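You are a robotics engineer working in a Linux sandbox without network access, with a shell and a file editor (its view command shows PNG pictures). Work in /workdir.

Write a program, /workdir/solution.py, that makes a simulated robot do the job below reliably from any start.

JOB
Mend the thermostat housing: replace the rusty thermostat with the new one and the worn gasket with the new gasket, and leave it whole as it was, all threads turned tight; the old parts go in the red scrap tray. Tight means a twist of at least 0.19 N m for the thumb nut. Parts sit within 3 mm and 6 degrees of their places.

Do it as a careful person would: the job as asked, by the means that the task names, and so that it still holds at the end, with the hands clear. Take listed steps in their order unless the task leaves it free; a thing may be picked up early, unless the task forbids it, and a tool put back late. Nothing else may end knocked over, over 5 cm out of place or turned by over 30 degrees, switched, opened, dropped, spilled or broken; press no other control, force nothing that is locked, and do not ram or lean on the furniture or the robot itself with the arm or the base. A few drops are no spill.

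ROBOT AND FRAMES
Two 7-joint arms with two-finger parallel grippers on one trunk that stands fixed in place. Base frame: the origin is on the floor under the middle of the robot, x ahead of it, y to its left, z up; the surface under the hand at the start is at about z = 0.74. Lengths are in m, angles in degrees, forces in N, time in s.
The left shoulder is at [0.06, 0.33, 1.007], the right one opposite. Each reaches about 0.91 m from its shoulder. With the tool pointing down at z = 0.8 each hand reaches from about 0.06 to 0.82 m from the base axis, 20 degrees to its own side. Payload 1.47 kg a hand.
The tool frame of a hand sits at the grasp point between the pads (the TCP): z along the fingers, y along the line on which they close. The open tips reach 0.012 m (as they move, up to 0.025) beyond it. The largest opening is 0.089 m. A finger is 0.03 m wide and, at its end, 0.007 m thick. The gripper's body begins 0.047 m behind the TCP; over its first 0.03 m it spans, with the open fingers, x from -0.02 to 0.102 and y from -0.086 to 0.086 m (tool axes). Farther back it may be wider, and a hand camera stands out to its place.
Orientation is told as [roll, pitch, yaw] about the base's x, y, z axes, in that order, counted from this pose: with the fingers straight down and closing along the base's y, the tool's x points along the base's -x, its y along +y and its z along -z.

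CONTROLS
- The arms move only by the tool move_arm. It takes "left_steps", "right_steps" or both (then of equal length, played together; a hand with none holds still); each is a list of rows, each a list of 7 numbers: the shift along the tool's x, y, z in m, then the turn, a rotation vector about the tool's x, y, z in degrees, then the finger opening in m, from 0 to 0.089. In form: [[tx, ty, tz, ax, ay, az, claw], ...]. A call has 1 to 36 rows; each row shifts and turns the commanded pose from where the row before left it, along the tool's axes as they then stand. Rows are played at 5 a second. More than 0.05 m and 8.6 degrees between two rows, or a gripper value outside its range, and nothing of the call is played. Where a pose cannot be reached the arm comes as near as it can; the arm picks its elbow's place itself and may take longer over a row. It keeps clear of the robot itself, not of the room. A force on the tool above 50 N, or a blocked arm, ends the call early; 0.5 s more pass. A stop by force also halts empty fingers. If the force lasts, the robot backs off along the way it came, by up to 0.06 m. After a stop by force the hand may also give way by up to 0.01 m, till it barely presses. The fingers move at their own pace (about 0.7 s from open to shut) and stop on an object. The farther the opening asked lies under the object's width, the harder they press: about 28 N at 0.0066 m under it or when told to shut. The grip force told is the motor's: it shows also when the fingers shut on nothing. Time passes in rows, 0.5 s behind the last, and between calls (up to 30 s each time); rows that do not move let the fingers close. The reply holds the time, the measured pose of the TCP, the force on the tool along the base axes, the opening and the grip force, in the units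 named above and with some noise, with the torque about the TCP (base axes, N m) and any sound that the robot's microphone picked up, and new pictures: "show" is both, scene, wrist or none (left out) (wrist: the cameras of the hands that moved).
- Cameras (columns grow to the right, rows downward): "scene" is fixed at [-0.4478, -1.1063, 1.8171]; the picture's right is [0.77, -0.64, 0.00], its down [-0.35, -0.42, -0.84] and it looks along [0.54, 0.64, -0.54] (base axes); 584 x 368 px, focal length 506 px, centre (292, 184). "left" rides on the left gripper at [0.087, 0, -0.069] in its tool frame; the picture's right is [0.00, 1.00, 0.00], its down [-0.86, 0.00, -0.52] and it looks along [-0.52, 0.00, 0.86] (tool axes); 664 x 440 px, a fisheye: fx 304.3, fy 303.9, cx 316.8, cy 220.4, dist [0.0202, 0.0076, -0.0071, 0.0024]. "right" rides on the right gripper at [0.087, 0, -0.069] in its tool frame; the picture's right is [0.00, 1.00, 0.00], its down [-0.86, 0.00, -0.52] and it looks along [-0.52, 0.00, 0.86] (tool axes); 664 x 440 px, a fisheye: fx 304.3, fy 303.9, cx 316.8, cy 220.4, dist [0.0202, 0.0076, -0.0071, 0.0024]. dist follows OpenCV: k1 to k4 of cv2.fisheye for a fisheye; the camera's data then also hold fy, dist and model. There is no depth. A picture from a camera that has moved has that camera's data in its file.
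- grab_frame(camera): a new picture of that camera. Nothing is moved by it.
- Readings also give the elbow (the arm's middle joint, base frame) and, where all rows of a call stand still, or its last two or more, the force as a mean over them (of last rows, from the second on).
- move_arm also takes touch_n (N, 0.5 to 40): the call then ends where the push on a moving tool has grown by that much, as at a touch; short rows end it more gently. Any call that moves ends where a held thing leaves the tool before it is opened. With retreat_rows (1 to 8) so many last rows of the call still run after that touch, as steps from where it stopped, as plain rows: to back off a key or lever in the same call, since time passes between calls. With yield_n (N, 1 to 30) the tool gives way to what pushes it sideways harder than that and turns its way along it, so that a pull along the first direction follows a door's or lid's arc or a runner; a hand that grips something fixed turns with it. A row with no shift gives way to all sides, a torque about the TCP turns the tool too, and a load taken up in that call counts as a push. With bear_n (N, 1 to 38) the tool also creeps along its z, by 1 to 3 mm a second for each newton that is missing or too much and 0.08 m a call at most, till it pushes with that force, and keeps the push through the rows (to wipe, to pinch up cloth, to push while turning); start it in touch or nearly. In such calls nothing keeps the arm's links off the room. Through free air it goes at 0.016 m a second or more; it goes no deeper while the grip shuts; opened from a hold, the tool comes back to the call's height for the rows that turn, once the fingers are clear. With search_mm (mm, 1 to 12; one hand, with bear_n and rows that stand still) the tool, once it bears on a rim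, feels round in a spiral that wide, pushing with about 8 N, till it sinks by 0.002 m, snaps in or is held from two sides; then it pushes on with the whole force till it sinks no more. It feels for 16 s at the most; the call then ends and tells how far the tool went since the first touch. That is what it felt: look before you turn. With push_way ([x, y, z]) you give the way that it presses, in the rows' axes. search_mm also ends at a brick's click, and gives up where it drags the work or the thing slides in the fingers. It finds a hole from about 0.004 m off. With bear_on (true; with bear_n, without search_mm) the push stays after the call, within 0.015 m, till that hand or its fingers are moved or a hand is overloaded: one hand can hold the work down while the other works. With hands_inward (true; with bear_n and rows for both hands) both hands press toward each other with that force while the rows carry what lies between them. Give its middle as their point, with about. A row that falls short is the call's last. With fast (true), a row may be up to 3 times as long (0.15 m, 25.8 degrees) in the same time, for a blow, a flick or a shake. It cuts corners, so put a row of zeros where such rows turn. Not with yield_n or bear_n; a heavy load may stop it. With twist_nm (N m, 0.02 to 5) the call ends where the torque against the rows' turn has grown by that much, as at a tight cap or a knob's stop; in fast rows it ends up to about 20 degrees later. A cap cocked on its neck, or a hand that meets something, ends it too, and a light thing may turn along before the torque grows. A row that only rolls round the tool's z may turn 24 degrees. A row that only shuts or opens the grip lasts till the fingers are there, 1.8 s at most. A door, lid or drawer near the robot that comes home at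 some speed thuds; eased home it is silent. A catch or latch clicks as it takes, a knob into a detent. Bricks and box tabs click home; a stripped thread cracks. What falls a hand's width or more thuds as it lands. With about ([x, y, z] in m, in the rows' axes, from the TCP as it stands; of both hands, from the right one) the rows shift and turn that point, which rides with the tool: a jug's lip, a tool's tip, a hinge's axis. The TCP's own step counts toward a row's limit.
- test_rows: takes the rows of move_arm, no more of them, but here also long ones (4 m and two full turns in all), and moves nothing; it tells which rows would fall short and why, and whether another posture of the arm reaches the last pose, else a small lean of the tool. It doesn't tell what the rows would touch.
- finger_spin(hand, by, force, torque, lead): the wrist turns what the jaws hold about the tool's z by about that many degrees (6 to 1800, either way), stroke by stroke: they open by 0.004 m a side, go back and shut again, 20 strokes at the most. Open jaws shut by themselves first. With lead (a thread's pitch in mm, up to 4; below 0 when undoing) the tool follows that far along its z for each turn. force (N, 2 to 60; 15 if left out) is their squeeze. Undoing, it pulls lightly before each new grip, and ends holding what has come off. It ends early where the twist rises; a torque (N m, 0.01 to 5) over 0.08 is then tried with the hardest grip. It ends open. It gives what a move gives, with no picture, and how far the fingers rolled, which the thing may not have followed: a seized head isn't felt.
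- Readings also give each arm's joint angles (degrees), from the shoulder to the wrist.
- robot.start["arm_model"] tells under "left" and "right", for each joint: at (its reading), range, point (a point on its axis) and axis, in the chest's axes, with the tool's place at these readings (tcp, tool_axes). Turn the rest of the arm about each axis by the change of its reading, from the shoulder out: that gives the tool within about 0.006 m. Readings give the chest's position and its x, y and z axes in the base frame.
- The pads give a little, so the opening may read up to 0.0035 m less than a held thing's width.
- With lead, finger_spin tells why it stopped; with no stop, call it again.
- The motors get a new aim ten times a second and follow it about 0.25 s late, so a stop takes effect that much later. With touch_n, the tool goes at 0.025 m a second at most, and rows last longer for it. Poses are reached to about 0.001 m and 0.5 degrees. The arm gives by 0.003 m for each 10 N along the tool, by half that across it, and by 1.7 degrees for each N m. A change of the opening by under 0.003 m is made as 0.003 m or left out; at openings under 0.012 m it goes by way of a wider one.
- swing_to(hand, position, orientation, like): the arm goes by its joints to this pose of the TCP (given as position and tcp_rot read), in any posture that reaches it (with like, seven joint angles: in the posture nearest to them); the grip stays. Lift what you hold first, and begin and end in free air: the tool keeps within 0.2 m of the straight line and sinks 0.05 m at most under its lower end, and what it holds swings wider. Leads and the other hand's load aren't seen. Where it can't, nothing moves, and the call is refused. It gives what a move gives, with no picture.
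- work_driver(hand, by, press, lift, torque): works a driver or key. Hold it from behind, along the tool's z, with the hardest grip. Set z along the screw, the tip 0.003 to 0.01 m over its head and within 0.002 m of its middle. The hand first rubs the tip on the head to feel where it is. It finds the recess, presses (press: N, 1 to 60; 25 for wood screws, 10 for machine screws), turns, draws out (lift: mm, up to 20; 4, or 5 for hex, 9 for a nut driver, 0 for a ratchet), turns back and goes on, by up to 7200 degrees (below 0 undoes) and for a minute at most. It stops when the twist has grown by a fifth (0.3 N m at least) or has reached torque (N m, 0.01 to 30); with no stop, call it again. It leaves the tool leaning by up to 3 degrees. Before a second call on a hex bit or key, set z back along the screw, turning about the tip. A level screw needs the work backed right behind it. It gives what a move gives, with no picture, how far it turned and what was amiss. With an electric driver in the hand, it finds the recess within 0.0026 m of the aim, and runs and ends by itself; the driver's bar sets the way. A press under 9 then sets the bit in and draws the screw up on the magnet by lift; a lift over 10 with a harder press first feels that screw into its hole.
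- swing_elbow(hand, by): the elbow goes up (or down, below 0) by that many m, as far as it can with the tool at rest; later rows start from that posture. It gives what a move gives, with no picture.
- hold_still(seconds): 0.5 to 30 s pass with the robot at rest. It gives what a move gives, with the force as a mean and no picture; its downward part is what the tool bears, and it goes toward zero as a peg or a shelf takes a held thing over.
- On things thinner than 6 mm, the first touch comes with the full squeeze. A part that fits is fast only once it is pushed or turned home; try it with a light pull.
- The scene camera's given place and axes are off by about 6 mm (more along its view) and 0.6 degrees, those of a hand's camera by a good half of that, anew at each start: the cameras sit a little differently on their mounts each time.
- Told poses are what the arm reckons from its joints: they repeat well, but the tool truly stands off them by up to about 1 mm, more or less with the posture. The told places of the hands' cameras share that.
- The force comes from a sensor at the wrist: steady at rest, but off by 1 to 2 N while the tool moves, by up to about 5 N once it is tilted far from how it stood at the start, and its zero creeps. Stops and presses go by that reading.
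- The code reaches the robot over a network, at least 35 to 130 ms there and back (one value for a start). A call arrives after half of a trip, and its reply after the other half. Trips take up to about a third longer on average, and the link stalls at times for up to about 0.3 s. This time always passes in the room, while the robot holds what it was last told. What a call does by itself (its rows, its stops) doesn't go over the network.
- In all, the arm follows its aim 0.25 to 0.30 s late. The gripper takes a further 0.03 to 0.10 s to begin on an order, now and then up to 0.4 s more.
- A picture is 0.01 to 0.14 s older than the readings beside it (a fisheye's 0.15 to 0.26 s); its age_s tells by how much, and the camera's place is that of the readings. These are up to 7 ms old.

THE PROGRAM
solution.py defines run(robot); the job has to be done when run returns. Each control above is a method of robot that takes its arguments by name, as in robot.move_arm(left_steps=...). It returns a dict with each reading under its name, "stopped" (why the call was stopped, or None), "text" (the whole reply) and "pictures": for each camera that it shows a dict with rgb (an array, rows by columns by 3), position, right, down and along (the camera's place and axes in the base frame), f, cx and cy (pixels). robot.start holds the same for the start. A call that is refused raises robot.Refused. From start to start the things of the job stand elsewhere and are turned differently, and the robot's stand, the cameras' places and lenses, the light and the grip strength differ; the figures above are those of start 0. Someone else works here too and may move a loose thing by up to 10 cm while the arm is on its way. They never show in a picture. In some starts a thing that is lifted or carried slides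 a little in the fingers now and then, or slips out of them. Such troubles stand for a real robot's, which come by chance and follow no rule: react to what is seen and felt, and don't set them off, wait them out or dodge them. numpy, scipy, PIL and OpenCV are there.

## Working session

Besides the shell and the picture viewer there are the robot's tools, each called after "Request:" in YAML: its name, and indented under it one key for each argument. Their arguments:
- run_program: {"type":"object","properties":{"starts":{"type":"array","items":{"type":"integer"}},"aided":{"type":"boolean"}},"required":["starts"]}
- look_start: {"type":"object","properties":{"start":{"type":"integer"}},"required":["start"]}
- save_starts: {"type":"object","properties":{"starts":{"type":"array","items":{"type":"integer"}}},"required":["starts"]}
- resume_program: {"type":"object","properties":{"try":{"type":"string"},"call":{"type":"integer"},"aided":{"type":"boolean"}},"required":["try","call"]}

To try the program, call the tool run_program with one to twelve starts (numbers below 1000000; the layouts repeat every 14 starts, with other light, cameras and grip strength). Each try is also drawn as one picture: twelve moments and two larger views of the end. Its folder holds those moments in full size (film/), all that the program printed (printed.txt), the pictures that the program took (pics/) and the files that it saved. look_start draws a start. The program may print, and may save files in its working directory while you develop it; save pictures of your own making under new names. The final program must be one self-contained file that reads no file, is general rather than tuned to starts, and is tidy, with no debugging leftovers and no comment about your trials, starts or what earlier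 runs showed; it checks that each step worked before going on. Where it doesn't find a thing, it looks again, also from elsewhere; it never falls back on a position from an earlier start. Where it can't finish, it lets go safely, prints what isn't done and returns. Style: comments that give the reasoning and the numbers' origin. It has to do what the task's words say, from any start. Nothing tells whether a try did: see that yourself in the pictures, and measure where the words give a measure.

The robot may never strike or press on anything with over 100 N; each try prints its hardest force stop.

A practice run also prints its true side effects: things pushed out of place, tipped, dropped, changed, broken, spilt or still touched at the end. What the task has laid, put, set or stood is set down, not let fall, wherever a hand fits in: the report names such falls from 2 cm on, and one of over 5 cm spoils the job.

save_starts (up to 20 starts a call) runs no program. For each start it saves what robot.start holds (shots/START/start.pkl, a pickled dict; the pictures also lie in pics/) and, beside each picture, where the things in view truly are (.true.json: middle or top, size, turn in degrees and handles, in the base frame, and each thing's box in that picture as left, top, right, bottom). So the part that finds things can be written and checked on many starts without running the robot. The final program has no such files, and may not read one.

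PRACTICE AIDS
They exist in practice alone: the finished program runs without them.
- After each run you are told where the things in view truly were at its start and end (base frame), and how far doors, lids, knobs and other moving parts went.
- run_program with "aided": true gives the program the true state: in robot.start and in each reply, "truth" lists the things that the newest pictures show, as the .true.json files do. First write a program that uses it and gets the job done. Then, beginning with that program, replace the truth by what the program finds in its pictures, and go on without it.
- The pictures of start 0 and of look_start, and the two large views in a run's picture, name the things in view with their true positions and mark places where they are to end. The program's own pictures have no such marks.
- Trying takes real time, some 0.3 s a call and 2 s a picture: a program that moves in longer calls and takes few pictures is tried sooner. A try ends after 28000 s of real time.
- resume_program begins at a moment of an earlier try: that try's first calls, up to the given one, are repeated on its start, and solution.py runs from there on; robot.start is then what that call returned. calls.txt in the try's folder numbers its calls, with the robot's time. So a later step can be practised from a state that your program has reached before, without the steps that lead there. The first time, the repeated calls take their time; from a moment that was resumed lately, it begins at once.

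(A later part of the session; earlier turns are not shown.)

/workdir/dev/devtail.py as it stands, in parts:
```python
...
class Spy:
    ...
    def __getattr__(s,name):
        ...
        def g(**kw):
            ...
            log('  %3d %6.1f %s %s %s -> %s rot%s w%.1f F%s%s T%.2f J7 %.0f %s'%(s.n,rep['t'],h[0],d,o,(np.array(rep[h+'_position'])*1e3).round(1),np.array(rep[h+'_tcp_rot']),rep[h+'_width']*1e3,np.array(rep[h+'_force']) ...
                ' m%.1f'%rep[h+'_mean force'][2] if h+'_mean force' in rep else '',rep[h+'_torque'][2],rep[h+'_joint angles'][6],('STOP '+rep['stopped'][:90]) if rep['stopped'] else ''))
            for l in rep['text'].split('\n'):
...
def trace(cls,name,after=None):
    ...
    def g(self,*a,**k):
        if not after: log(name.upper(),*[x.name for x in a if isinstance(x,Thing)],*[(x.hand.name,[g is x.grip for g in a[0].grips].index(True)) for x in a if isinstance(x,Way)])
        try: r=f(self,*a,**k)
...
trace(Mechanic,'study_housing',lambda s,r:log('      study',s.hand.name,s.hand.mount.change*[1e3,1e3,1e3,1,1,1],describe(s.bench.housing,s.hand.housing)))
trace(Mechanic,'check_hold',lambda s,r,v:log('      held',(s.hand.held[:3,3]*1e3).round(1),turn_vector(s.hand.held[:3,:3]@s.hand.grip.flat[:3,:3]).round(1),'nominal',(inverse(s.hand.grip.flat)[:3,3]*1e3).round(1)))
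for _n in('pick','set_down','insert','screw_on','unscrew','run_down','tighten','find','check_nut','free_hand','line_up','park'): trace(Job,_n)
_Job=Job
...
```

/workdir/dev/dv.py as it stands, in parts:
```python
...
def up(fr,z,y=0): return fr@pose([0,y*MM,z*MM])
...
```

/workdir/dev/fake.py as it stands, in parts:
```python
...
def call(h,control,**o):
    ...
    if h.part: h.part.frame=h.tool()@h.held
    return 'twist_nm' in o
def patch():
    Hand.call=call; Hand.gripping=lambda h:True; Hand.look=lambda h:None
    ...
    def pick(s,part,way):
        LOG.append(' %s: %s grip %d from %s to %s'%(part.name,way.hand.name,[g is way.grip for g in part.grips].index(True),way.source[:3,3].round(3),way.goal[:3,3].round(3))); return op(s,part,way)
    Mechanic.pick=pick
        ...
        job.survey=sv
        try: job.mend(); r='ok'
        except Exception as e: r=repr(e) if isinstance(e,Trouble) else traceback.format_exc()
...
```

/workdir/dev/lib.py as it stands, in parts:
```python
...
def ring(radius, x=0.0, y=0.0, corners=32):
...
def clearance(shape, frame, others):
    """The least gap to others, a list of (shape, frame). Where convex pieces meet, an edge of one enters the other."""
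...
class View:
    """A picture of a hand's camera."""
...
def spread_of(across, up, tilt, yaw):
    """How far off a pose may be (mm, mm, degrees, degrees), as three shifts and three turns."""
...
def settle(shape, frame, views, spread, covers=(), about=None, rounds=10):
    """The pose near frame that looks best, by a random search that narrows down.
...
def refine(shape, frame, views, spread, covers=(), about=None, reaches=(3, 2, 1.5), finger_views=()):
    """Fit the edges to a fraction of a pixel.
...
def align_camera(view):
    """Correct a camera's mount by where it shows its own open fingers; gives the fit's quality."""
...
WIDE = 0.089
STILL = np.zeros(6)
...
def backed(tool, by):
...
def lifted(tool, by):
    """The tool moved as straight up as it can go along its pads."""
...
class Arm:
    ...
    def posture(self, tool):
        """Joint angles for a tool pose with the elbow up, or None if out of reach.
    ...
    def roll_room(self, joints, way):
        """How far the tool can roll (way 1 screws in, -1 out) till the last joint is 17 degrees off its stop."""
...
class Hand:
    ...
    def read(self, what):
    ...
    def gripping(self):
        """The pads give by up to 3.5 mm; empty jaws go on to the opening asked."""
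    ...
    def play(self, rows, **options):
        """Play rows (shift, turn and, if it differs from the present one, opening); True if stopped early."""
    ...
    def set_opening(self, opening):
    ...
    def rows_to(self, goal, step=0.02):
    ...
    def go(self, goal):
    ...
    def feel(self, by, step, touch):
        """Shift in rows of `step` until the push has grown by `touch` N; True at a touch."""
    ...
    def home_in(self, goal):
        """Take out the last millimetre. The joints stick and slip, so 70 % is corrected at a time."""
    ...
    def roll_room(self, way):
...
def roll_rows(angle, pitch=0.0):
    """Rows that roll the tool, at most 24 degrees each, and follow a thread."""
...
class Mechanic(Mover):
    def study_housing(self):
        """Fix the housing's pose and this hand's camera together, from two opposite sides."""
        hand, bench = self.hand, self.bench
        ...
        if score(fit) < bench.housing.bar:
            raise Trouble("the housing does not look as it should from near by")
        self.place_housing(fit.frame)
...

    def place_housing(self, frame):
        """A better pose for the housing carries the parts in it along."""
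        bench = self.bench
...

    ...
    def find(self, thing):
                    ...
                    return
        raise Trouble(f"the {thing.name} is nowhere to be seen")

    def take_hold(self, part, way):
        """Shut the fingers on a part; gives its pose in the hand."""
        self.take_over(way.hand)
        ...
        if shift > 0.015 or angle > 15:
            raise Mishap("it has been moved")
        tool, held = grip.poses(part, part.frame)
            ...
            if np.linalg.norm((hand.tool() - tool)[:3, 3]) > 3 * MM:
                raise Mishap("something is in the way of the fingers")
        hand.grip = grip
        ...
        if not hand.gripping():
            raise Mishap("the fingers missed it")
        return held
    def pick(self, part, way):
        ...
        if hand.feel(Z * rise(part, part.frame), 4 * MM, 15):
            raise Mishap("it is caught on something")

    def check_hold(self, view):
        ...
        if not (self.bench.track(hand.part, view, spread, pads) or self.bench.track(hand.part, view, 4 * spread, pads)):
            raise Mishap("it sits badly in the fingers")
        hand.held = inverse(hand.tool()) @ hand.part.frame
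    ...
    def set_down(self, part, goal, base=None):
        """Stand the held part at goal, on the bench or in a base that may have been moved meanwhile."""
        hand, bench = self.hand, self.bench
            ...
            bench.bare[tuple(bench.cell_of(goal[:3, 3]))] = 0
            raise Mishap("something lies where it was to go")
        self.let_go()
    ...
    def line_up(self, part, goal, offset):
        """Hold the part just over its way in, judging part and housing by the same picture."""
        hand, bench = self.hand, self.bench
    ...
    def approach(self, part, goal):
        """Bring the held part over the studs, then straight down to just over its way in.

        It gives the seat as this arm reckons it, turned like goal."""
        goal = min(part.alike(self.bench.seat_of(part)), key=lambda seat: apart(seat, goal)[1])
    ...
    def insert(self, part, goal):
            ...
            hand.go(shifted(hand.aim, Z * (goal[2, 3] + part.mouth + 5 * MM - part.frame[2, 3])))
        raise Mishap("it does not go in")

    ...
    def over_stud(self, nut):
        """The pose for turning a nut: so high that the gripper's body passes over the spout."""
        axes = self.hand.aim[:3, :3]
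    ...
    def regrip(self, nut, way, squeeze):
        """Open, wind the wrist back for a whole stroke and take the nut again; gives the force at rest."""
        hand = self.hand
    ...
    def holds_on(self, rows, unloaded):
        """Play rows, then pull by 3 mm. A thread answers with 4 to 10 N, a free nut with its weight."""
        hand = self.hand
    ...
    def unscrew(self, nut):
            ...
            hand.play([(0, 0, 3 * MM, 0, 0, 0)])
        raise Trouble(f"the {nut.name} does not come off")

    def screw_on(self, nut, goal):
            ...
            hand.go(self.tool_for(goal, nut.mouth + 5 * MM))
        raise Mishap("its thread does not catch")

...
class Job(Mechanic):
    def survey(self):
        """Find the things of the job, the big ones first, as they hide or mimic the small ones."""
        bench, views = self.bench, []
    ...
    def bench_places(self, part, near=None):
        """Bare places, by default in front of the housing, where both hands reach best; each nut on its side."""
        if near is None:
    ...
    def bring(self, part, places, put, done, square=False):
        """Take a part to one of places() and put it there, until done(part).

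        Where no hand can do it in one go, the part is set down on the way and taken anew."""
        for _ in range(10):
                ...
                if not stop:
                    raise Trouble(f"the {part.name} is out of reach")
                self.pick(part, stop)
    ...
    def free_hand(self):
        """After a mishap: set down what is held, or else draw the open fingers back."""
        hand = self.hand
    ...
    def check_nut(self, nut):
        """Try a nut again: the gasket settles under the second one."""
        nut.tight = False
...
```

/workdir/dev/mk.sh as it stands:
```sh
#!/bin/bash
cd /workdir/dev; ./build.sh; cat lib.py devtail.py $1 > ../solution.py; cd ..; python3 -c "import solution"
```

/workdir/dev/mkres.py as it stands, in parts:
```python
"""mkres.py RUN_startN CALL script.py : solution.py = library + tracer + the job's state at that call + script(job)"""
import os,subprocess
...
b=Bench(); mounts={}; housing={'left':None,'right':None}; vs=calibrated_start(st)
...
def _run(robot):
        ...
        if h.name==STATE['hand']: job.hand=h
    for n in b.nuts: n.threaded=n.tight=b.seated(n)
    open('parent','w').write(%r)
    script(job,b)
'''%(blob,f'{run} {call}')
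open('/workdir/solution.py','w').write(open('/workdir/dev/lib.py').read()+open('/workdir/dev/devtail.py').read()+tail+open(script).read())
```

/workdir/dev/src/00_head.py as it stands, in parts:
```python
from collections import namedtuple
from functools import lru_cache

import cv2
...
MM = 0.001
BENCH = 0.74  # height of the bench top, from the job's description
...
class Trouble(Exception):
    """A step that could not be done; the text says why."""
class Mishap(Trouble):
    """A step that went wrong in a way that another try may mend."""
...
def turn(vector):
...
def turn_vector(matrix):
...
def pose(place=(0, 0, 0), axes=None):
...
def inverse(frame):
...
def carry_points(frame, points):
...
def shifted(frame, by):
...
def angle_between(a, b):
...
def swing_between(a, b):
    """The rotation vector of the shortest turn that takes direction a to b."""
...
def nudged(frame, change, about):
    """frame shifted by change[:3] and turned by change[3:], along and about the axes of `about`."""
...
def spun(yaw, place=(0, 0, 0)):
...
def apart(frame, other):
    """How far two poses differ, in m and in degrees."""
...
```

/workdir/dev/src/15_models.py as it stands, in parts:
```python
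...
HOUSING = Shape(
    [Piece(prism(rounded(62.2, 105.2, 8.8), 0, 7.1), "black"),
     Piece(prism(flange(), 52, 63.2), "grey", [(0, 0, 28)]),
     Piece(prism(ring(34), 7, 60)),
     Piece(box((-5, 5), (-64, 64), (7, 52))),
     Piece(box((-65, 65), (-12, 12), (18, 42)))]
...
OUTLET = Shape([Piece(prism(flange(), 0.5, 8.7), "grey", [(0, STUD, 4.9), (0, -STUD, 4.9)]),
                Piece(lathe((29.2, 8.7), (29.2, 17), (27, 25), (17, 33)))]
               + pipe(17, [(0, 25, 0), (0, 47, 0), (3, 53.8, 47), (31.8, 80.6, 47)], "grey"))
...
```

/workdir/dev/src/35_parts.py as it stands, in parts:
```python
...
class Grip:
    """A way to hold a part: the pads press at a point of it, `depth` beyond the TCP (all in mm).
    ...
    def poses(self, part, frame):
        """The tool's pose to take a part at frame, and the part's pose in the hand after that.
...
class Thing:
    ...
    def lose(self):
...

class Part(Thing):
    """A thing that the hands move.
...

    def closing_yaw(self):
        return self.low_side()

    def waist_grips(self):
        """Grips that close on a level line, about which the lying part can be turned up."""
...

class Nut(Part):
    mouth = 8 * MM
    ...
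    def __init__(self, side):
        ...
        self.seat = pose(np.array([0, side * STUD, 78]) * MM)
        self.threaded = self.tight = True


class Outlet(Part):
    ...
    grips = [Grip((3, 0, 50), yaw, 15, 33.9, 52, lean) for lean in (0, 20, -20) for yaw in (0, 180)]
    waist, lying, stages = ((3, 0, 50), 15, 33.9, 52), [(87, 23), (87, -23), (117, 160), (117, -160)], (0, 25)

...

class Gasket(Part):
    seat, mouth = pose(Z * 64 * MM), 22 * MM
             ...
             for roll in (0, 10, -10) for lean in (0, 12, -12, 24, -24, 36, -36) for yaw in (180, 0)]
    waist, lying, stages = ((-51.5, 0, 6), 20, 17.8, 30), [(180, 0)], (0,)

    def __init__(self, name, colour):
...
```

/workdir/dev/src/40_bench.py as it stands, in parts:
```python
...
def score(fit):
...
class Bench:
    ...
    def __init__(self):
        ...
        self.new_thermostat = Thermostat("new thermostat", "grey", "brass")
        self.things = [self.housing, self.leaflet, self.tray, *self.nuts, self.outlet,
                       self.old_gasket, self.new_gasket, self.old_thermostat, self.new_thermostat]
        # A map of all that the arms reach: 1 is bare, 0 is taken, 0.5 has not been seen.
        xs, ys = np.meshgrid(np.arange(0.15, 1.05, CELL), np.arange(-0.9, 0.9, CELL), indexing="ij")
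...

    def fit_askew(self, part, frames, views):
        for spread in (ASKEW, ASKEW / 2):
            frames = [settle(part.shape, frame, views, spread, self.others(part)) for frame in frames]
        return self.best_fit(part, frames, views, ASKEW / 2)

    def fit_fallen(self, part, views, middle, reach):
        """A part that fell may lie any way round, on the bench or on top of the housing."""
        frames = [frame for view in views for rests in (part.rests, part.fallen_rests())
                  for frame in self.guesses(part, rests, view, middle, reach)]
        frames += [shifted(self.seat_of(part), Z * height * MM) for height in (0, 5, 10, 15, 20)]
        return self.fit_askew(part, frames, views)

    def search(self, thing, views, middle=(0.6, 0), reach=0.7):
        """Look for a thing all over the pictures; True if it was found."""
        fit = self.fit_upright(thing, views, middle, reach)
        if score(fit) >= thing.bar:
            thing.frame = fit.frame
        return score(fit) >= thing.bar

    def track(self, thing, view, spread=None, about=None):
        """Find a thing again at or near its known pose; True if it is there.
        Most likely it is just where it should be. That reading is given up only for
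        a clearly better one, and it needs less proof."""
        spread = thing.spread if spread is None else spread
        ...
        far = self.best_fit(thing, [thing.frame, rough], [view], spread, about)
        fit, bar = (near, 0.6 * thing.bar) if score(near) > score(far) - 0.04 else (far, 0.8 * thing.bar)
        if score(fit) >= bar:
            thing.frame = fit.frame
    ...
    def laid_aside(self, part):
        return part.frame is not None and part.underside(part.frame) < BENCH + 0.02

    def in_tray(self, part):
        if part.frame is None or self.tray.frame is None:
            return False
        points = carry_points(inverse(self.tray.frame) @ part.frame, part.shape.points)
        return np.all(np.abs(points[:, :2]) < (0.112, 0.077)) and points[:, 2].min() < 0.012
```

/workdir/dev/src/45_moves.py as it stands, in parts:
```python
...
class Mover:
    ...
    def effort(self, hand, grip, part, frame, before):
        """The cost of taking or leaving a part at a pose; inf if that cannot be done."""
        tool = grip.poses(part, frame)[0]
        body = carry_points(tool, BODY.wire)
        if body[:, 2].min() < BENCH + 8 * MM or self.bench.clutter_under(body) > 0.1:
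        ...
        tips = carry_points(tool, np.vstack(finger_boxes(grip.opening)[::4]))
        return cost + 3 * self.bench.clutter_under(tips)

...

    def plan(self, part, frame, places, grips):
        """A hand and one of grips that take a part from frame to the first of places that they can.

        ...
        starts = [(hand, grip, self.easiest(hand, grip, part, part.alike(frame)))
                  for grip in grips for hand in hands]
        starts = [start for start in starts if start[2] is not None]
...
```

```bash
cd /workdir/dev/src && cp -r ../src /workdir/dev/src_bak1 && python3 - <<'E'
import re
def sub(f,a,b,n=1):
    s=open(f).read(); assert s.count(a)>=1,(f,a); assert n==0 or s.count(a)==n,(f,a,s.count(a)); open(f,'w').write(s.replace(a,b))
def between(f,a,b,new):
    s=open(f).read(); i=s.index(a); j=s.index(b,i) if b else len(s); open(f,'w').write(s[:i]+new+s[j:])

# ---- poses
sub('00_head.py','from functools import lru_cache\n','from functools import lru_cache, partial\nfrom itertools import islice\n')
open('00_head.py','a').write('''

def tilt_of(frame):
    return angle_between(frame[:3, 2], Z)


def low_side(frame):
    """Toward which side a pose is tilted, as a yaw in its own axes."""
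    return np.degrees(np.arctan2(-frame[2, 1], -frame[2, 0]))
''')

# ---- parts
between('35_parts.py','class Part(Thing):','class Nut(Part):','''def fallen(frame):
    """Up to 30 degrees a part only leans on something; let go, it would stand again."""
    return tilt_of(frame) > 30


class Part(Thing):
    """A thing that the hands move.

    seat    its pose in the housing's frame
    mouth   how far over the seat it first needs to be on the mark
    grips   ways to hold it while it stands, the best first
    waist   where to hold it when it has fallen: point, depth, width and opening as in Grip
    facets  the waist can be gripped at yaws of this many degrees apart
    lying   how it comes to rest when it falls, as (tilt, low side)
    stages  the tilts at which it can be let go on its way back to standing"""

    facets = 1

    def resting(self, tilt, side):
        """Its pose when it rests at the origin with that tilt."""
        axes = turn(Y * tilt) @ turn(-Z * side)
        return pose((*-(axes @ self.shape.middle)[:2], -(self.shape.points @ axes[2]).min()), axes)

    def attitude(self):
        """Its pose when it rests at the origin as it does now."""
        return self.resting(tilt_of(self.frame), low_side(self.frame)) if fallen(self.frame) else np.eye(4)

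    def fallen_rests(self):
        return [spun(yaw) @ self.resting(*way) for way in self.lying for yaw in range(0, 360, 20)]

    def hinge_side(self, frame):
        return self.facets * round(low_side(frame) / self.facets)

    def grips_at(self, frame, square):
        """A fallen part is gripped on a level line, about which it can be turned up.

        The hand best leans 30 degrees toward its top, which leaves room for that turn."""
        if not fallen(frame):
            return [grip for grip in self.grips if grip.square or not square]
        point, *sizes = self.waist
        return [Grip(point, self.hinge_side(frame) + 90 + 90 * side, *sizes, side * (tilt_of(frame) - lean))
                for lean in (30, 20, 40, 10, 50, 0, -15, -30) for side in (-1, 1) if not square]


''')
sub('35_parts.py','''        self.threaded = self.tight = True
''','')
between('35_parts.py','''    waist, lying, stages = ((3, 0, 50)''','class Gasket(Part):','''    # The pipe's bend leaves only its flanks to the pads.
    waist, facets = ((3, 0, 50), 15, 33.9, 52), 180
    lying, stages = [(87, 23), (87, -23), (117, 160), (117, -160)], (0, 20)

    def __init__(self):
        super().__init__("water outlet", OUTLET, "grey", 360, 10, spread_of(4, 0.3, 0, 5), 0.4)


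''')
sub('35_parts.py','''    waist, lying, stages = ((-51.5, 0, 6), 20, 17.8, 30), [(180, 0)], (0,)
''','''    waist, facets = ((-51.5, 0, 6), 20, 17.8, 30), 360
    lying, stages = [(180, 0)], (0, 55, 70)
''')
sub('35_parts.py','''
    def closing_yaw(self):
        return 0
''','')

# ---- bench
between('40_bench.py','        self.things = [','        # A map of all','''        self.parts = [*self.nuts, self.outlet, self.old_gasket, self.new_gasket, self.old_thermostat, self.new_thermostat]
        self.things = [self.housing, self.leaflet, self.tray, *self.parts]
''')
between('40_bench.py','    def fit_askew(','    def search(','''    def fit_askew(self, part, frames, views):
        for spread in (ASKEW, ASKEW / 2):
            frames = [settle(part.shape, frame, views, spread, self.others(part)) for frame in frames]
        return self.best_fit(part, frames, views, ASKEW / 2)

    def fit_lost(self, part, views, middle, reach):
        """A lost part may stand, or lie any way round; one lost over the housing may be on top of it.

        With more freedom any fit gets a little better, so a fallen pose has to be clearly so."""
        fits = [self.fit_upright(part, views, middle, reach)]
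        frames = [frame for view in views for rests in (part.rests, part.fallen_rests())
                  for frame in self.guesses(part, rests, view, middle, reach)]
        seat = self.seat_of(part)
        if np.linalg.norm(middle[:2] - seat[:2, 3]) < 0.06:
            fits.append(self.best_fit(part, [seat], views, spread_of(0.5, 0.3, 0, 10)))
            frames += [shifted(seat, Z * height * MM) for height in (5, 10, 15, 20)]
        plain, askew = max(fits, key=score), self.fit_askew(part, frames, views)
        return askew if score(askew) > score(plain) + 0.05 else plain

''')
sub('40_bench.py','''        fit, bar = (near, 0.6 * thing.bar) if score(near) > score(far) - 0.04 else (far, 0.8 * thing.bar)
''','''        fit = near if score(near) > score(far) - 0.04 else far
        bar = thing.bar * (0.6 if fit is near and thing in self.parts and self.seated(thing) else 0.8)
''')
sub('40_bench.py','''        a clearly better one, and it needs less proof."""''','''        a clearly better one. It needs less proof than a search, the least inside the
        housing, where little of a part stands out against the bench."""''')
sub('40_bench.py','''        return part.frame is not None and part.underside(part.frame) < BENCH + 0.02
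''','''        return not fallen(part.frame) and part.underside(part.frame) < BENCH + 0.02

    def on_stud(self, part):
        miss = (part.frame - self.seat_of(part))[:3, 3]
        return isinstance(part, Nut) and np.linalg.norm(miss[:2]) < 4 * MM and abs(miss[2]) < 12 * MM
''')
sub('40_bench.py','''        if part.frame is None or self.tray.frame is None:
            return False
''','')

# ---- moves
sub('45_moves.py','''        tool = grip.poses(part, frame)[0]
        body =''','''        if (frame @ grip.rolled)[2, 2] > -0.5:  # leaning over 60 degrees, the wrist would meet the bench
            return np.inf
        tool = grip.poses(part, frame)[0]
        body =''')
sub('45_moves.py','''        return cost + 3 * self.bench.clutter_under(tips)''','''        return cost + 3 * self.bench.clutter_under(tips) + 5 * abs(tool[2, 1])  # best with the pads level''')
sub('45_moves.py','''    def plan(self, part, frame, places, grips):
        """A hand and one of grips that''','''    def plan(self, part, frame, places, square):
        """A hand and a grip that''')
sub('45_moves.py','''for grip in grips for hand in hands]''','''for grip in part.grips_at(frame, square) for hand in hands]''')
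open('45_moves.py','a').write('''
    def look_round(self, point, distance):
        """Pictures of a point from two opposite sides, from farther off if there is no room."""
        self.hand.set_opening(WIDE)
        views = []
        for side in (1, -1):
            tools = (self.viewpoint(self.hand, point, distance + more, side * np.array([90, 60, 120, 30]))
                     for more in (0, 0.05, 0.1))
            tool = next((tool for tool in tools if tool is not None), None)
            if tool is not None:
                self.travel(tool)
                views.append(self.look())
        return views
''')
E
cat > 50_job.py <<'E'


# ---------------------------------------------------------------------------
# Handling parts
# ---------------------------------------------------------------------------

PITCH = 1.25 * MM  # of the M8 studs
# Where a part that missed is tried next, in mm from where it was seen to belong.
OFFSETS = [(0, 0), (0, 0), *ring(1.1, corners=4)]


class Mechanic(Mover):
    def study_housing(self):
        """Fix the housing's pose and this hand's camera together, from two opposite sides."""
        hand, bench = self.hand, self.bench
        views = self.look_round(bench.housing.frame[:3, 3] + Z * 0.06, 0.16)
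        covers, spread = bench.others(bench.housing), spread_of(4, 0.5, 0.1, 1)
        rough = settle(HOUSING, bench.housing.frame, views, spread, covers)
        fit = refine(HOUSING, rough, views, spread, covers,
                     finger_views=[View(view.picture, view.mount, view.tool, None) for view in views])
        if score(fit) < 0.8 * bench.housing.bar:
            raise Mishap("the housing does not look as it should from near by")
        self.place_housing(fit.frame)
        hand.housing = fit.frame
        return views

    def place_housing(self, frame):
        """A better pose for the housing carries the parts in it along."""
        bench = self.bench
        for part in bench.parts:
            if bench.seated(part):
                part.frame = frame @ inverse(bench.housing.frame) @ part.frame
        bench.housing.frame = frame

    def take_over(self, hand):
        self.use(hand)
        if hand.housing is None:
            self.study_housing()
        self.place_housing(hand.housing)

    def find(self, thing):
        """Look for a thing where it was last, then from ever farther off; what is found gets a closer look."""
        bench = self.bench
        grid = [np.array([x, y, BENCH]) for x in (0.42, 0.66) for y in (-0.5, -0.25, 0, 0.25, 0.5)]
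        first = grid[2] if thing.last is None else np.array([*thing.last[:2], BENCH])
        for point in [first] + sorted(grid, key=lambda point: np.linalg.norm(point - first)):
            self.use(min(self.hands, key=lambda hand: np.linalg.norm(point - hand.arm.shoulder) - 0.1 * (hand is self.hand)))
            if thing in bench.parts:
                fit = bench.fit_lost(thing, self.look_round(point, 0.22), point, 0.22)
                if score(fit) > 0.7 * thing.bar:
                    middle = carry_points(fit.frame, thing.shape.middle)
                    fit = bench.fit_lost(thing, self.look_round(middle, 0.08 + thing.shape.radius), middle, 0.04)
            else:
                fit = bench.fit_upright(thing, self.look_round(point, OVERHEAD - BENCH), point, 0.4)
            if score(fit) >= 0.85 * thing.bar:
                thing.frame = fit.frame
                return
        raise Trouble(f"the {thing.name} is nowhere to be seen")

    def take_hold(self, part, way):
        """Shut the fingers on a part; gives its pose in the hand."""
        self.take_over(way.hand)
        hand, bench, grip = self.hand, self.bench, way.grip
        part.frame = way.source
        hand.set_opening(grip.opening)
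        self.travel(lifted(grip.poses(part, way.source)[0], HOVER))
        bench.confirm(part, self.look())
        shift, angle = apart(part.frame, way.source)
        if shift > 0.015 or angle > 15:
            raise Mishap("it has been moved")
        tool, held = grip.poses(part, part.frame)
        hand.home_in(lifted(tool, HOVER))
        hand.grip, down = grip, (tool - lifted(tool, 1))[:3, 3]
        touched = hand.feel(down * (HOVER - 0.01), 5 * MM, 5) or hand.feel(down * 0.01, 2 * MM, 3)
        if touched and apart(hand.tool(), tool)[0] > 3 * MM:
            part.lose()
            raise Mishap("something is in the way of the fingers")
        hand.set_opening(grip.width - 0.01)  # this far under its width, a part gets the full squeeze
        if not hand.gripping():
            part.lose()
            raise Mishap("the fingers missed it")
        return held

    def pick(self, part, way):
        held, hand = self.take_hold(part, way), way.hand
        if self.bench.on_stud(part):
            self.unscrew(part)
        hand.part, hand.held = part, held
        part.frame = hand.tool() @ hand.held
        if hand.feel(Z * rise(part, part.frame), 4 * MM, 15):
            raise Mishap("it is caught on something")

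    def see_hold(self, view):
        """See how the part sits in the fingers now, if that can be made out.

        It can slide and swing in the plane of the pads."""
        hand = self.hand
        pads = hand.tool() @ pose(Z * 0.017)
        spread = np.array([2 * MM, 0.5 * MM, 2 * MM, 1, 4, 0 if isinstance(hand.part, Nut) else 1]) + 1e-9
        seen = self.bench.track(hand.part, view, spread, pads) or self.bench.track(hand.part, view, 4 * spread, pads)
        hand.held = inverse(hand.tool()) @ hand.part.frame
        return seen

    def check_hold(self, view):
        if not self.see_hold(view):
            raise Mishap("it sits badly in the fingers")

    def tool_for(self, frame, height):
        return shifted(frame, Z * height) @ inverse(self.hand.held)

    def let_go(self):
        hand = self.hand
        opening, hand.part, hand.grip = hand.grip.opening, None, None
        hand.set_opening(opening)
        hand.feel((lifted(hand.aim, HOVER) - hand.aim)[:3, 3], 5 * MM, 8)

    def set_down(self, part, goal, base=None):
        """Stand the held part at goal, on the bench or in a base that may have been moved meanwhile."""
        hand, bench = self.hand, self.bench
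        for _ in range(3):
            self.travel(self.tool_for(goal, HOVER))
            view = self.look()
            seen = self.see_hold(view)
            if not base:
                break
            before = base.frame
            bench.confirm(base, view)
            base.frame = min(base.alike(base.frame), key=lambda frame: apart(frame, before)[1])
            goal = base.frame @ inverse(before) @ goal
            if apart(base.frame, before)[0] < 0.01:
                break
        hand.go(self.tool_for(goal, HOVER))
        if not hand.feel(-Z * (HOVER - 0.008), 5 * MM, 5):
            hand.feel(-Z * 0.014, 1.5 * MM, 2.5)
        if seen and part.frame[2, 3] - goal[2, 3] > 6 * MM:
            hand.feel(Z * 0.04, 5 * MM, 15)
            bench.bare[tuple(bench.cell_of(goal[:3, 3]))] = 0
            raise Mishap("something lies where it was to go")
        self.let_go()
        part.frame = pose((*part.frame[:2, 3], goal[2, 3]), goal[:3, :3])
        bench.confirm(part, self.look())

    def line_up(self, part, goal, offset):
        """Hold the part just over its way in, judging part and housing by the same picture."""
        hand, bench = self.hand, self.bench
        seat = inverse(bench.housing.frame) @ goal
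        view = self.look()
        self.check_hold(view)
        housing = bench.best_fit(bench.housing, [hand.housing], [view], spread_of(0.3, 0.1, 0, 0.1)).frame
        goal = shifted(housing @ seat, np.array([*offset, 0]) * MM)
        hand.home_in(self.tool_for(goal, part.mouth + 4 * MM))
        return goal

    def approach(self, part, goal):
        """Bring the held part over the studs, then straight down to just over its way in.

        It gives the seat as this arm reckons it, turned like goal."""
        goal = min(part.alike(self.bench.seat_of(part)), key=lambda seat: apart(seat, goal)[1])
        self.travel(self.tool_for(goal, rise(part, goal)))
        self.check_hold(self.look())
        self.hand.go(self.tool_for(goal, rise(part, goal)))
        self.hand.feel((self.tool_for(goal, part.mouth + 5 * MM) - self.hand.aim)[:3, 3], 4 * MM, 4)
        return goal

    def insert(self, part, goal):
        hand = self.hand
        goal = self.approach(part, goal)
        for tries, offset in enumerate(OFFSETS):
            self.line_up(part, goal, offset)
            hand.feel(-Z * (part.mouth + 8 * MM), 1.2 * MM, 3)
            # A part that hangs askew touches early though it is in. After two misses
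            # it is let go even so, and the picture tells.
            if part.frame[2, 3] - goal[2, 3] < (1.8 if tries < 2 else 4) * MM:
                self.let_go()
                part.frame = goal
                self.bench.confirm(part, self.look(), spread_of(2, 0.3, 0, 2))
                return
            hand.go(shifted(hand.aim, Z * (goal[2, 3] + part.mouth + 5 * MM - part.frame[2, 3])))
        raise Mishap("it does not go in")

    # -- the thumb nuts --

    def over_stud(self, nut):
        """The pose for turning a nut: so high that the gripper's body passes over the spout."""
        axes = self.hand.aim[:3, :3]
        return pose(self.bench.seat_of(nut)[:3, 3] + Z * 48.5 * MM, turn(swing_between(axes[:, 2], -Z)) @ axes)

    def regrip(self, nut, way, squeeze):
        """Open, wind the wrist back for a whole stroke and take the nut again; gives the force at rest."""
        hand = self.hand
        hand.set_opening(hand.grip.opening)
        lift = 5 * MM
        hand.play(hand.rows_to(backed(self.over_stud(nut), lift)) + roll_rows(-way * hand.roll_room(-way))
                  + [(0, 0, lift, 0, 0, 0), STILL, STILL])
        unloaded = hand.read("mean force")[2]
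        hand.set_opening(hand.grip.width - squeeze)
        if not hand.gripping():
            nut.lose()
            raise Mishap("it is not on its stud")
        return unloaded

    def holds_on(self, rows, unloaded):
        """Play rows, then pull by 3 mm. A thread answers with 4 to 10 N, a free nut with its weight."""
        hand = self.hand
        hand.play(rows + [(0, 0, -3 * MM, 0, 0, 0), STILL, STILL, STILL])
        return unloaded - hand.read("mean force")[2] > 2

    def unscrew(self, nut):
        hand = self.hand
        # The thread is some 7 turns long, and a stroke nearly one.
        for _ in range(14):
            unloaded = self.regrip(nut, -1, 0.01)
            if not self.holds_on(roll_rows(-hand.roll_room(-1), PITCH), unloaded):
                return
            hand.play([(0, 0, 3 * MM, 0, 0, 0)])
        raise Trouble(f"the {nut.name} does not come off")

    def screw_on(self, nut, goal):
        hand = self.hand
        # It arrives with the wrist wound back, so that the first stroke is a long one.
        goal = min(nut.alike(goal), key=lambda frame: abs(hand.arm.roll_room(
            hand.arm.posture(self.tool_for(frame, rise(nut, frame))), -1) - 15))
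        goal = self.approach(nut, goal)
        for offset in OFFSETS:
            aim = self.line_up(nut, goal, offset)
            hand.play([STILL, STILL])
            unloaded = hand.read("mean force")[2]
            hand.feel(-Z * 10 * MM, MM, 3)
            tool = shifted(hand.aim, -Z * 1.5 * MM)
            # The turn is about the stud, even if the nut sits a little askew in the fingers.
            step = inverse(tool) @ nudged(tool, np.array([0, 0, -PITCH * 8 / 360, 0, 0, -8]), pose(aim[:3, 3]))
            rows = hand.rows_to(tool) + [(*step[:3, 3], *turn_vector(step[:3, :3]))] * 29
            if self.holds_on(rows + [(0, 0, -1.5 * MM, 0, 0, 0)], unloaded):
                hand.play([(0, 0, 3 * MM, 0, 0, 0)])
                hand.part = None
                return self.run_down(nut)
            hand.go(shifted(hand.aim, Z * 4 * MM))
            hand.play(roll_rows(-232))
            hand.go(self.tool_for(goal, nut.mouth + 5 * MM))
        raise Mishap("its thread does not catch")

    def run_down(self, nut):
        """Spin a nut down with a light grip. Where it stops, a hard grip shows if that is its seat."""
        hand = self.hand
        for strokes in range(1, 15):
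            self.regrip(nut, 1, 3 * MM)
            if hand.play(roll_rows(hand.roll_room(1), PITCH), twist_nm=0.2) and self.tighten(nut):
                # The 8 mm of thread take 6 to 7 strokes.
                if strokes < 5:
                    raise Mishap("it binds before it is down")
                nut.frame = self.bench.seat_of(nut)
                return self.let_go()
        raise Mishap("it does not come down")

    def tighten(self, nut):
        """Turn a nut on slowly; True once the twist is well over the job's 0.19 N m.

        The pads slip at 0.25 to 0.3 N m, which guards the thread. The twist falls
        off a little as soon as the wrist stands, so a reading then errs on the safe side."""
        hand = self.hand
        self.regrip(nut, 1, 0.01)
        unloaded = hand.read("torque")[2]
        return any(hand.play([(0, 0, 0, 0, 0, 4)] * 8, twist_nm=0.3) or hand.read("torque")[2] - unloaded > 0.22
                   for _ in range(3))


# ---------------------------------------------------------------------------
# The job
# ---------------------------------------------------------------------------

class Job(Mechanic):
    def persist(self, name, attempt):
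        """Make attempts until one tells that all is done."""
        for _ in range(14):
            try:
                if attempt():
                    return
            except Mishap as mishap:
                print(f"{name}: {mishap}; trying again")
                self.free_hand()
        raise Trouble(f"all tries with the {name} failed")

    def free_hand(self):
        """After a mishap: set down what is held, or else draw the open fingers back."""
        hand = self.hand
        for _ in range(3):
            part = hand.part
            if part:
                goals = (self.easiest(hand, hand.grip, part, frames)
                         for frames in self.bench_places(part, part.attitude(), part.middle()))
                goal = next((goal for goal in goals if goal is not None), None)
                with suppress(Mishap):
                    if goal is not None:
                        self.set_down(part, goal)
        if hand.part:
            # With no good place in reach, it goes down on whatever is under it.
            with suppress(Mishap):
                hand.feel(Z * (BENCH - hand.part.underside(hand.part.frame)), 4 * MM, 4)
                hand.part.lose()
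        if hand.grip:
            self.let_go()

    def survey(self):
        """Find the things of the job, the big ones first, as they hide or mimic the small ones."""
        bench, views = self.bench, []
        for hand in self.hands:
            align_camera(hand.view(None))
            views.append(hand.view(WIDE))
        for thing in (bench.leaflet, bench.housing):
            bench.search(thing, views)
        if bench.housing.frame is not None:
            bench.assemble(bench.housing.frame)
        for thing in (bench.tray, bench.new_gasket, bench.new_thermostat):
            bench.search(thing, views)
        for view in views:
            bench.note(view)
        self.hand = self.hands[1]
        self.persist("housing", self.inspect_housing)

    def inspect_housing(self):
        bench = self.bench
        self.use(self.hands[0])
        for thing in (bench.leaflet, bench.housing):
            if thing.frame is None:
                self.find(thing)
        bench.assemble(bench.housing.frame)
        try:
            views = self.study_housing()
        except Mishap:
            bench.housing.lose()
            raise
        # The housing is the same both ways round; the outlet has to go back with its spout as it is.
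        seats = [frame @ bench.outlet.seat for frame in bench.housing.alike(bench.housing.frame)]
        seat = bench.best_fit(bench.outlet, seats, views, spread_of(1, 0, 0, 0.5)).frame
        self.hand.housing = min(bench.housing.alike(bench.housing.frame), key=lambda frame: apart(frame, seat)[1])
        bench.assemble(self.hand.housing)
        return True

    def bench_places(self, part, attitude=np.eye(4), near=None, most=60):
        """Bare places, by default in front of the housing, where both hands reach best; each nut on its side."""
        if near is None:
            housing = self.bench.housing.middle()
            near = housing - X * 0.17 + 2.3 * (self.bench.seat_of(part)[:3, 3] - housing)
        return ([spun(yaw, spot) @ attitude for yaw in range(0, 360, 15)]
                for spot in islice(self.bench.spots(part, near), most))

    def bring(self, part, places, put, done, square=False):
        """Take a part to one of places() and put it there, until done(part).

        Where no hand can do it in one go, the part is set down on the way and taken anew."""
        def attempt():
            for thing in (part, self.bench.tray):
                if thing.frame is None:
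                    self.find(thing)
            if done(part):
                return True
            if square and fallen(part.frame):
                return self.stand_up(part)
            way = self.plan(part, part.frame, places(), square)
            stop = way or self.plan(part, part.frame, (
                [frame for frame in frames if self.plan(part, frame, places(), square)]
                for frames in self.bench_places(part, part.attitude())), False)
            if not stop:
                raise Trouble(f"the {part.name} is out of reach")
            self.pick(part, stop)
            return put(part, way.goal) if way else self.set_down(part, stop.goal)

        self.persist(part.name, attempt)

    def stand_up(self, part):
        """The hand can turn a fallen part by some 90 degrees at a time."""
        def places():
            return (frames for tilt in part.stages if tilt < tilt_of(part.frame) - 20
                    for frames in self.bench_places(part, part.resting(tilt, part.hinge_side(part.frame)), most=5))

        self.bring(part, places, self.set_down, lambda part: not fallen(part.frame))

    def lay_aside(self, part):
        self.bring(part, partial(self.bench_places, part), self.set_down, self.bench.laid_aside, square=True)

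    def scrap(self, part):
        bench = self.bench

        def places():
            # The gasket goes to one end of the tray, which leaves the other to the thermostat.
            xs, ys, stride = ((-28, 28), (-7, 0, 7), 90) if isinstance(part, Gasket) else ((-70, 70), (-30, 0, 30), 30)
            frames = [bench.tray.frame @ spun(yaw, np.array([x, y, 4]) * MM) @ part.attitude()
                      for x in xs for y in ys for yaw in range(0, 360, stride)]
            return [[frame for frame in frames if clearance(part.shape, frame, bench.others(part)) > 5 * MM]]

        self.bring(part, places, partial(self.set_down, base=bench.tray), bench.in_tray)

    def install(self, part):
        bench = self.bench
        self.bring(part, lambda: [part.alike(bench.seat_of(part))],
                   self.screw_on if isinstance(part, Nut) else self.insert, bench.seated, square=True)

    def check_nut(self, nut):
        """Try a nut again: the gasket settles under the second one."""
        def attempt():
            self.install(nut)
            way = self.plan(nut, nut.frame, [nut.alike(nut.frame)], True)
            if not way:
                raise Trouble(f"the {nut.name} is out of reach")
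            self.take_hold(nut, way)
            tight = self.tighten(nut)
            self.let_go()
            return tight

        self.persist(nut.name, attempt)

    def steps(self):
        bench = self.bench
        return ([("find the things of the job", self.survey)]
                + [(words.format(part.name), partial(action, part)) for words, action, parts in (
                    ("take off the {}", self.lay_aside, (*bench.nuts, bench.outlet)),
                    ("scrap the {}", self.scrap, (bench.old_gasket, bench.old_thermostat)),
                    ("fit the {}", self.install, (bench.new_thermostat, bench.new_gasket, bench.outlet, *bench.nuts)),
                    ("make sure that the {} is tight", self.check_nut, bench.nuts)) for part in parts])

    def mend(self):
        steps = self.steps()
        try:
            while steps:
                steps[0][1]()
                steps.pop(0)
            print("The housing is mended.")
        except Trouble as trouble:
            print(f"Stopped, because {trouble}. Not done: {'; '.join(words for words, _ in steps)}.")
        with suppress(Trouble):
            self.free_hand()
            self.park()
E
sed -i 's/^from functools import/from contextlib import suppress\nfrom functools import/' 00_head.py
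cd ..; python3 - <<'E'
s=open('devtail.py').read()
s=s.replace("*[(x.hand.name,[g is x.grip for g in a[0].grips].index(True)) for x in a if isinstance(x,Way)]","*[(x.hand.name,next((i for i,g in enumerate(a[0].grips) if g is x.grip),'waist'),'tool tilt %.0f'%angle_between((x.source@x.grip.rolled)[:3,2],-Z),'goal',(x.goal[:3,3]*1e3).round(),'tilt %.0f'%tilt_of(x.goal)) for x in a if isinstance(x,Way)]")
s=s.replace("trace(Mechanic,'check_hold'","trace(Mechanic,'see_hold'").replace("'line_up','park')","'line_up','park','stand_up')")
open('devtail.py','w').write(s)
s=open('fake.py').read()
s=s.replace("[g is way.grip for g in part.grips].index(True)","next((i for i,g in enumerate(part.grips) if g is way.grip),-1)")
s=s.replace("    return 'twist_nm' in o\n","    if o.get('twist_nm')==0.2: h.n=getattr(h,'n',0)+1; return h.n%7==0\n    return 'twist_nm' in o\n")
s=s.replace("try: job.mend(); r='ok'","try:\n            for w,a in job.steps(): a()\n            job.park(); r='ok'")
open('fake.py','w').write(s)
s=open('mkres.py').read()
s=s.replace("    for n in b.nuts: n.threaded=n.tight=b.seated(n)\n","")
open('mkres.py','w').write(s)
E
./mk.sh; ls /tmp/sv*.pkl | wc -l; (python3 fake.py 1 0 1 2 3 4 5 6 > /tmp/f1.txt 2>&1 & python3 fake.py 1 7 8 9 10 11 12 13 > /tmp/f2.txt 2>&1; wait); grep -hE "^start|!!|Error|Trace" /tmp/f1.txt /tmp/f2.txt; grep -hE "grip [1-9]|^start" /tmp/f1.txt /tmp/f2.txt | cut -c1-120
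```

```text
14
start 0 ok 5.8s swings 42
start 1 ok 6.1s swings 41
start 2 ok 6.7s swings 40
start 3 ok 6.0s swings 42
start 4 ok 5.5s swings 43
start 5 ok 5.6s swings 41
start 6 ok 6.9s swings 50
start 7 ok 6.5s swings 48
start 8 ok 7.1s swings 42
start 9 ok 6.0s swings 41
start 10 ok 7.6s swings 48
start 11 ok 6.9s swings 41
start 12 ok 6.9s swings 49
start 13 ok 5.8s swings 41
start 0 ok 5.8s swings 42
start 1 ok 6.1s swings 41
start 2 ok 6.7s swings 40
 rusty thermostat: left grip 1 from [0.646 0.02  0.774] to [0.755 0.154 0.744]
start 3 ok 6.0s swings 42
start 4 ok 5.5s swings 43
start 5 ok 5.6s swings 41
start 6 ok 6.9s swings 50
 rusty thermostat: left grip 1 from [0.643 0.172 0.774] to [0.76  0.529 0.744]
 new gasket: right grip 24 from [ 0.682 -0.243  0.744] to [0.47 0.44 0.74]
start 7 ok 6.5s swings 48
 rusty thermostat: left grip 1 from [0.648 0.169 0.774] to [0.762 0.48  0.744]
 new gasket: right grip 10 from [ 0.769 -0.252  0.746] to [0.54 0.42 0.74]
start 8 ok 7.1s swings 42
start 9 ok 6.0s swings 41
start 10 ok 7.6s swings 48
 new thermostat: left grip 3 from [0.799 0.013 0.74 ] to [0.44 0.02 0.74]
start 11 ok 6.9s swings 41
start 12 ok 6.9s swings 49
 new gasket: right grip 10 from [ 0.799 -0.242  0.752] to [ 0.53 -0.1   0.74]
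start 13 ok 5.8s swings 41
```

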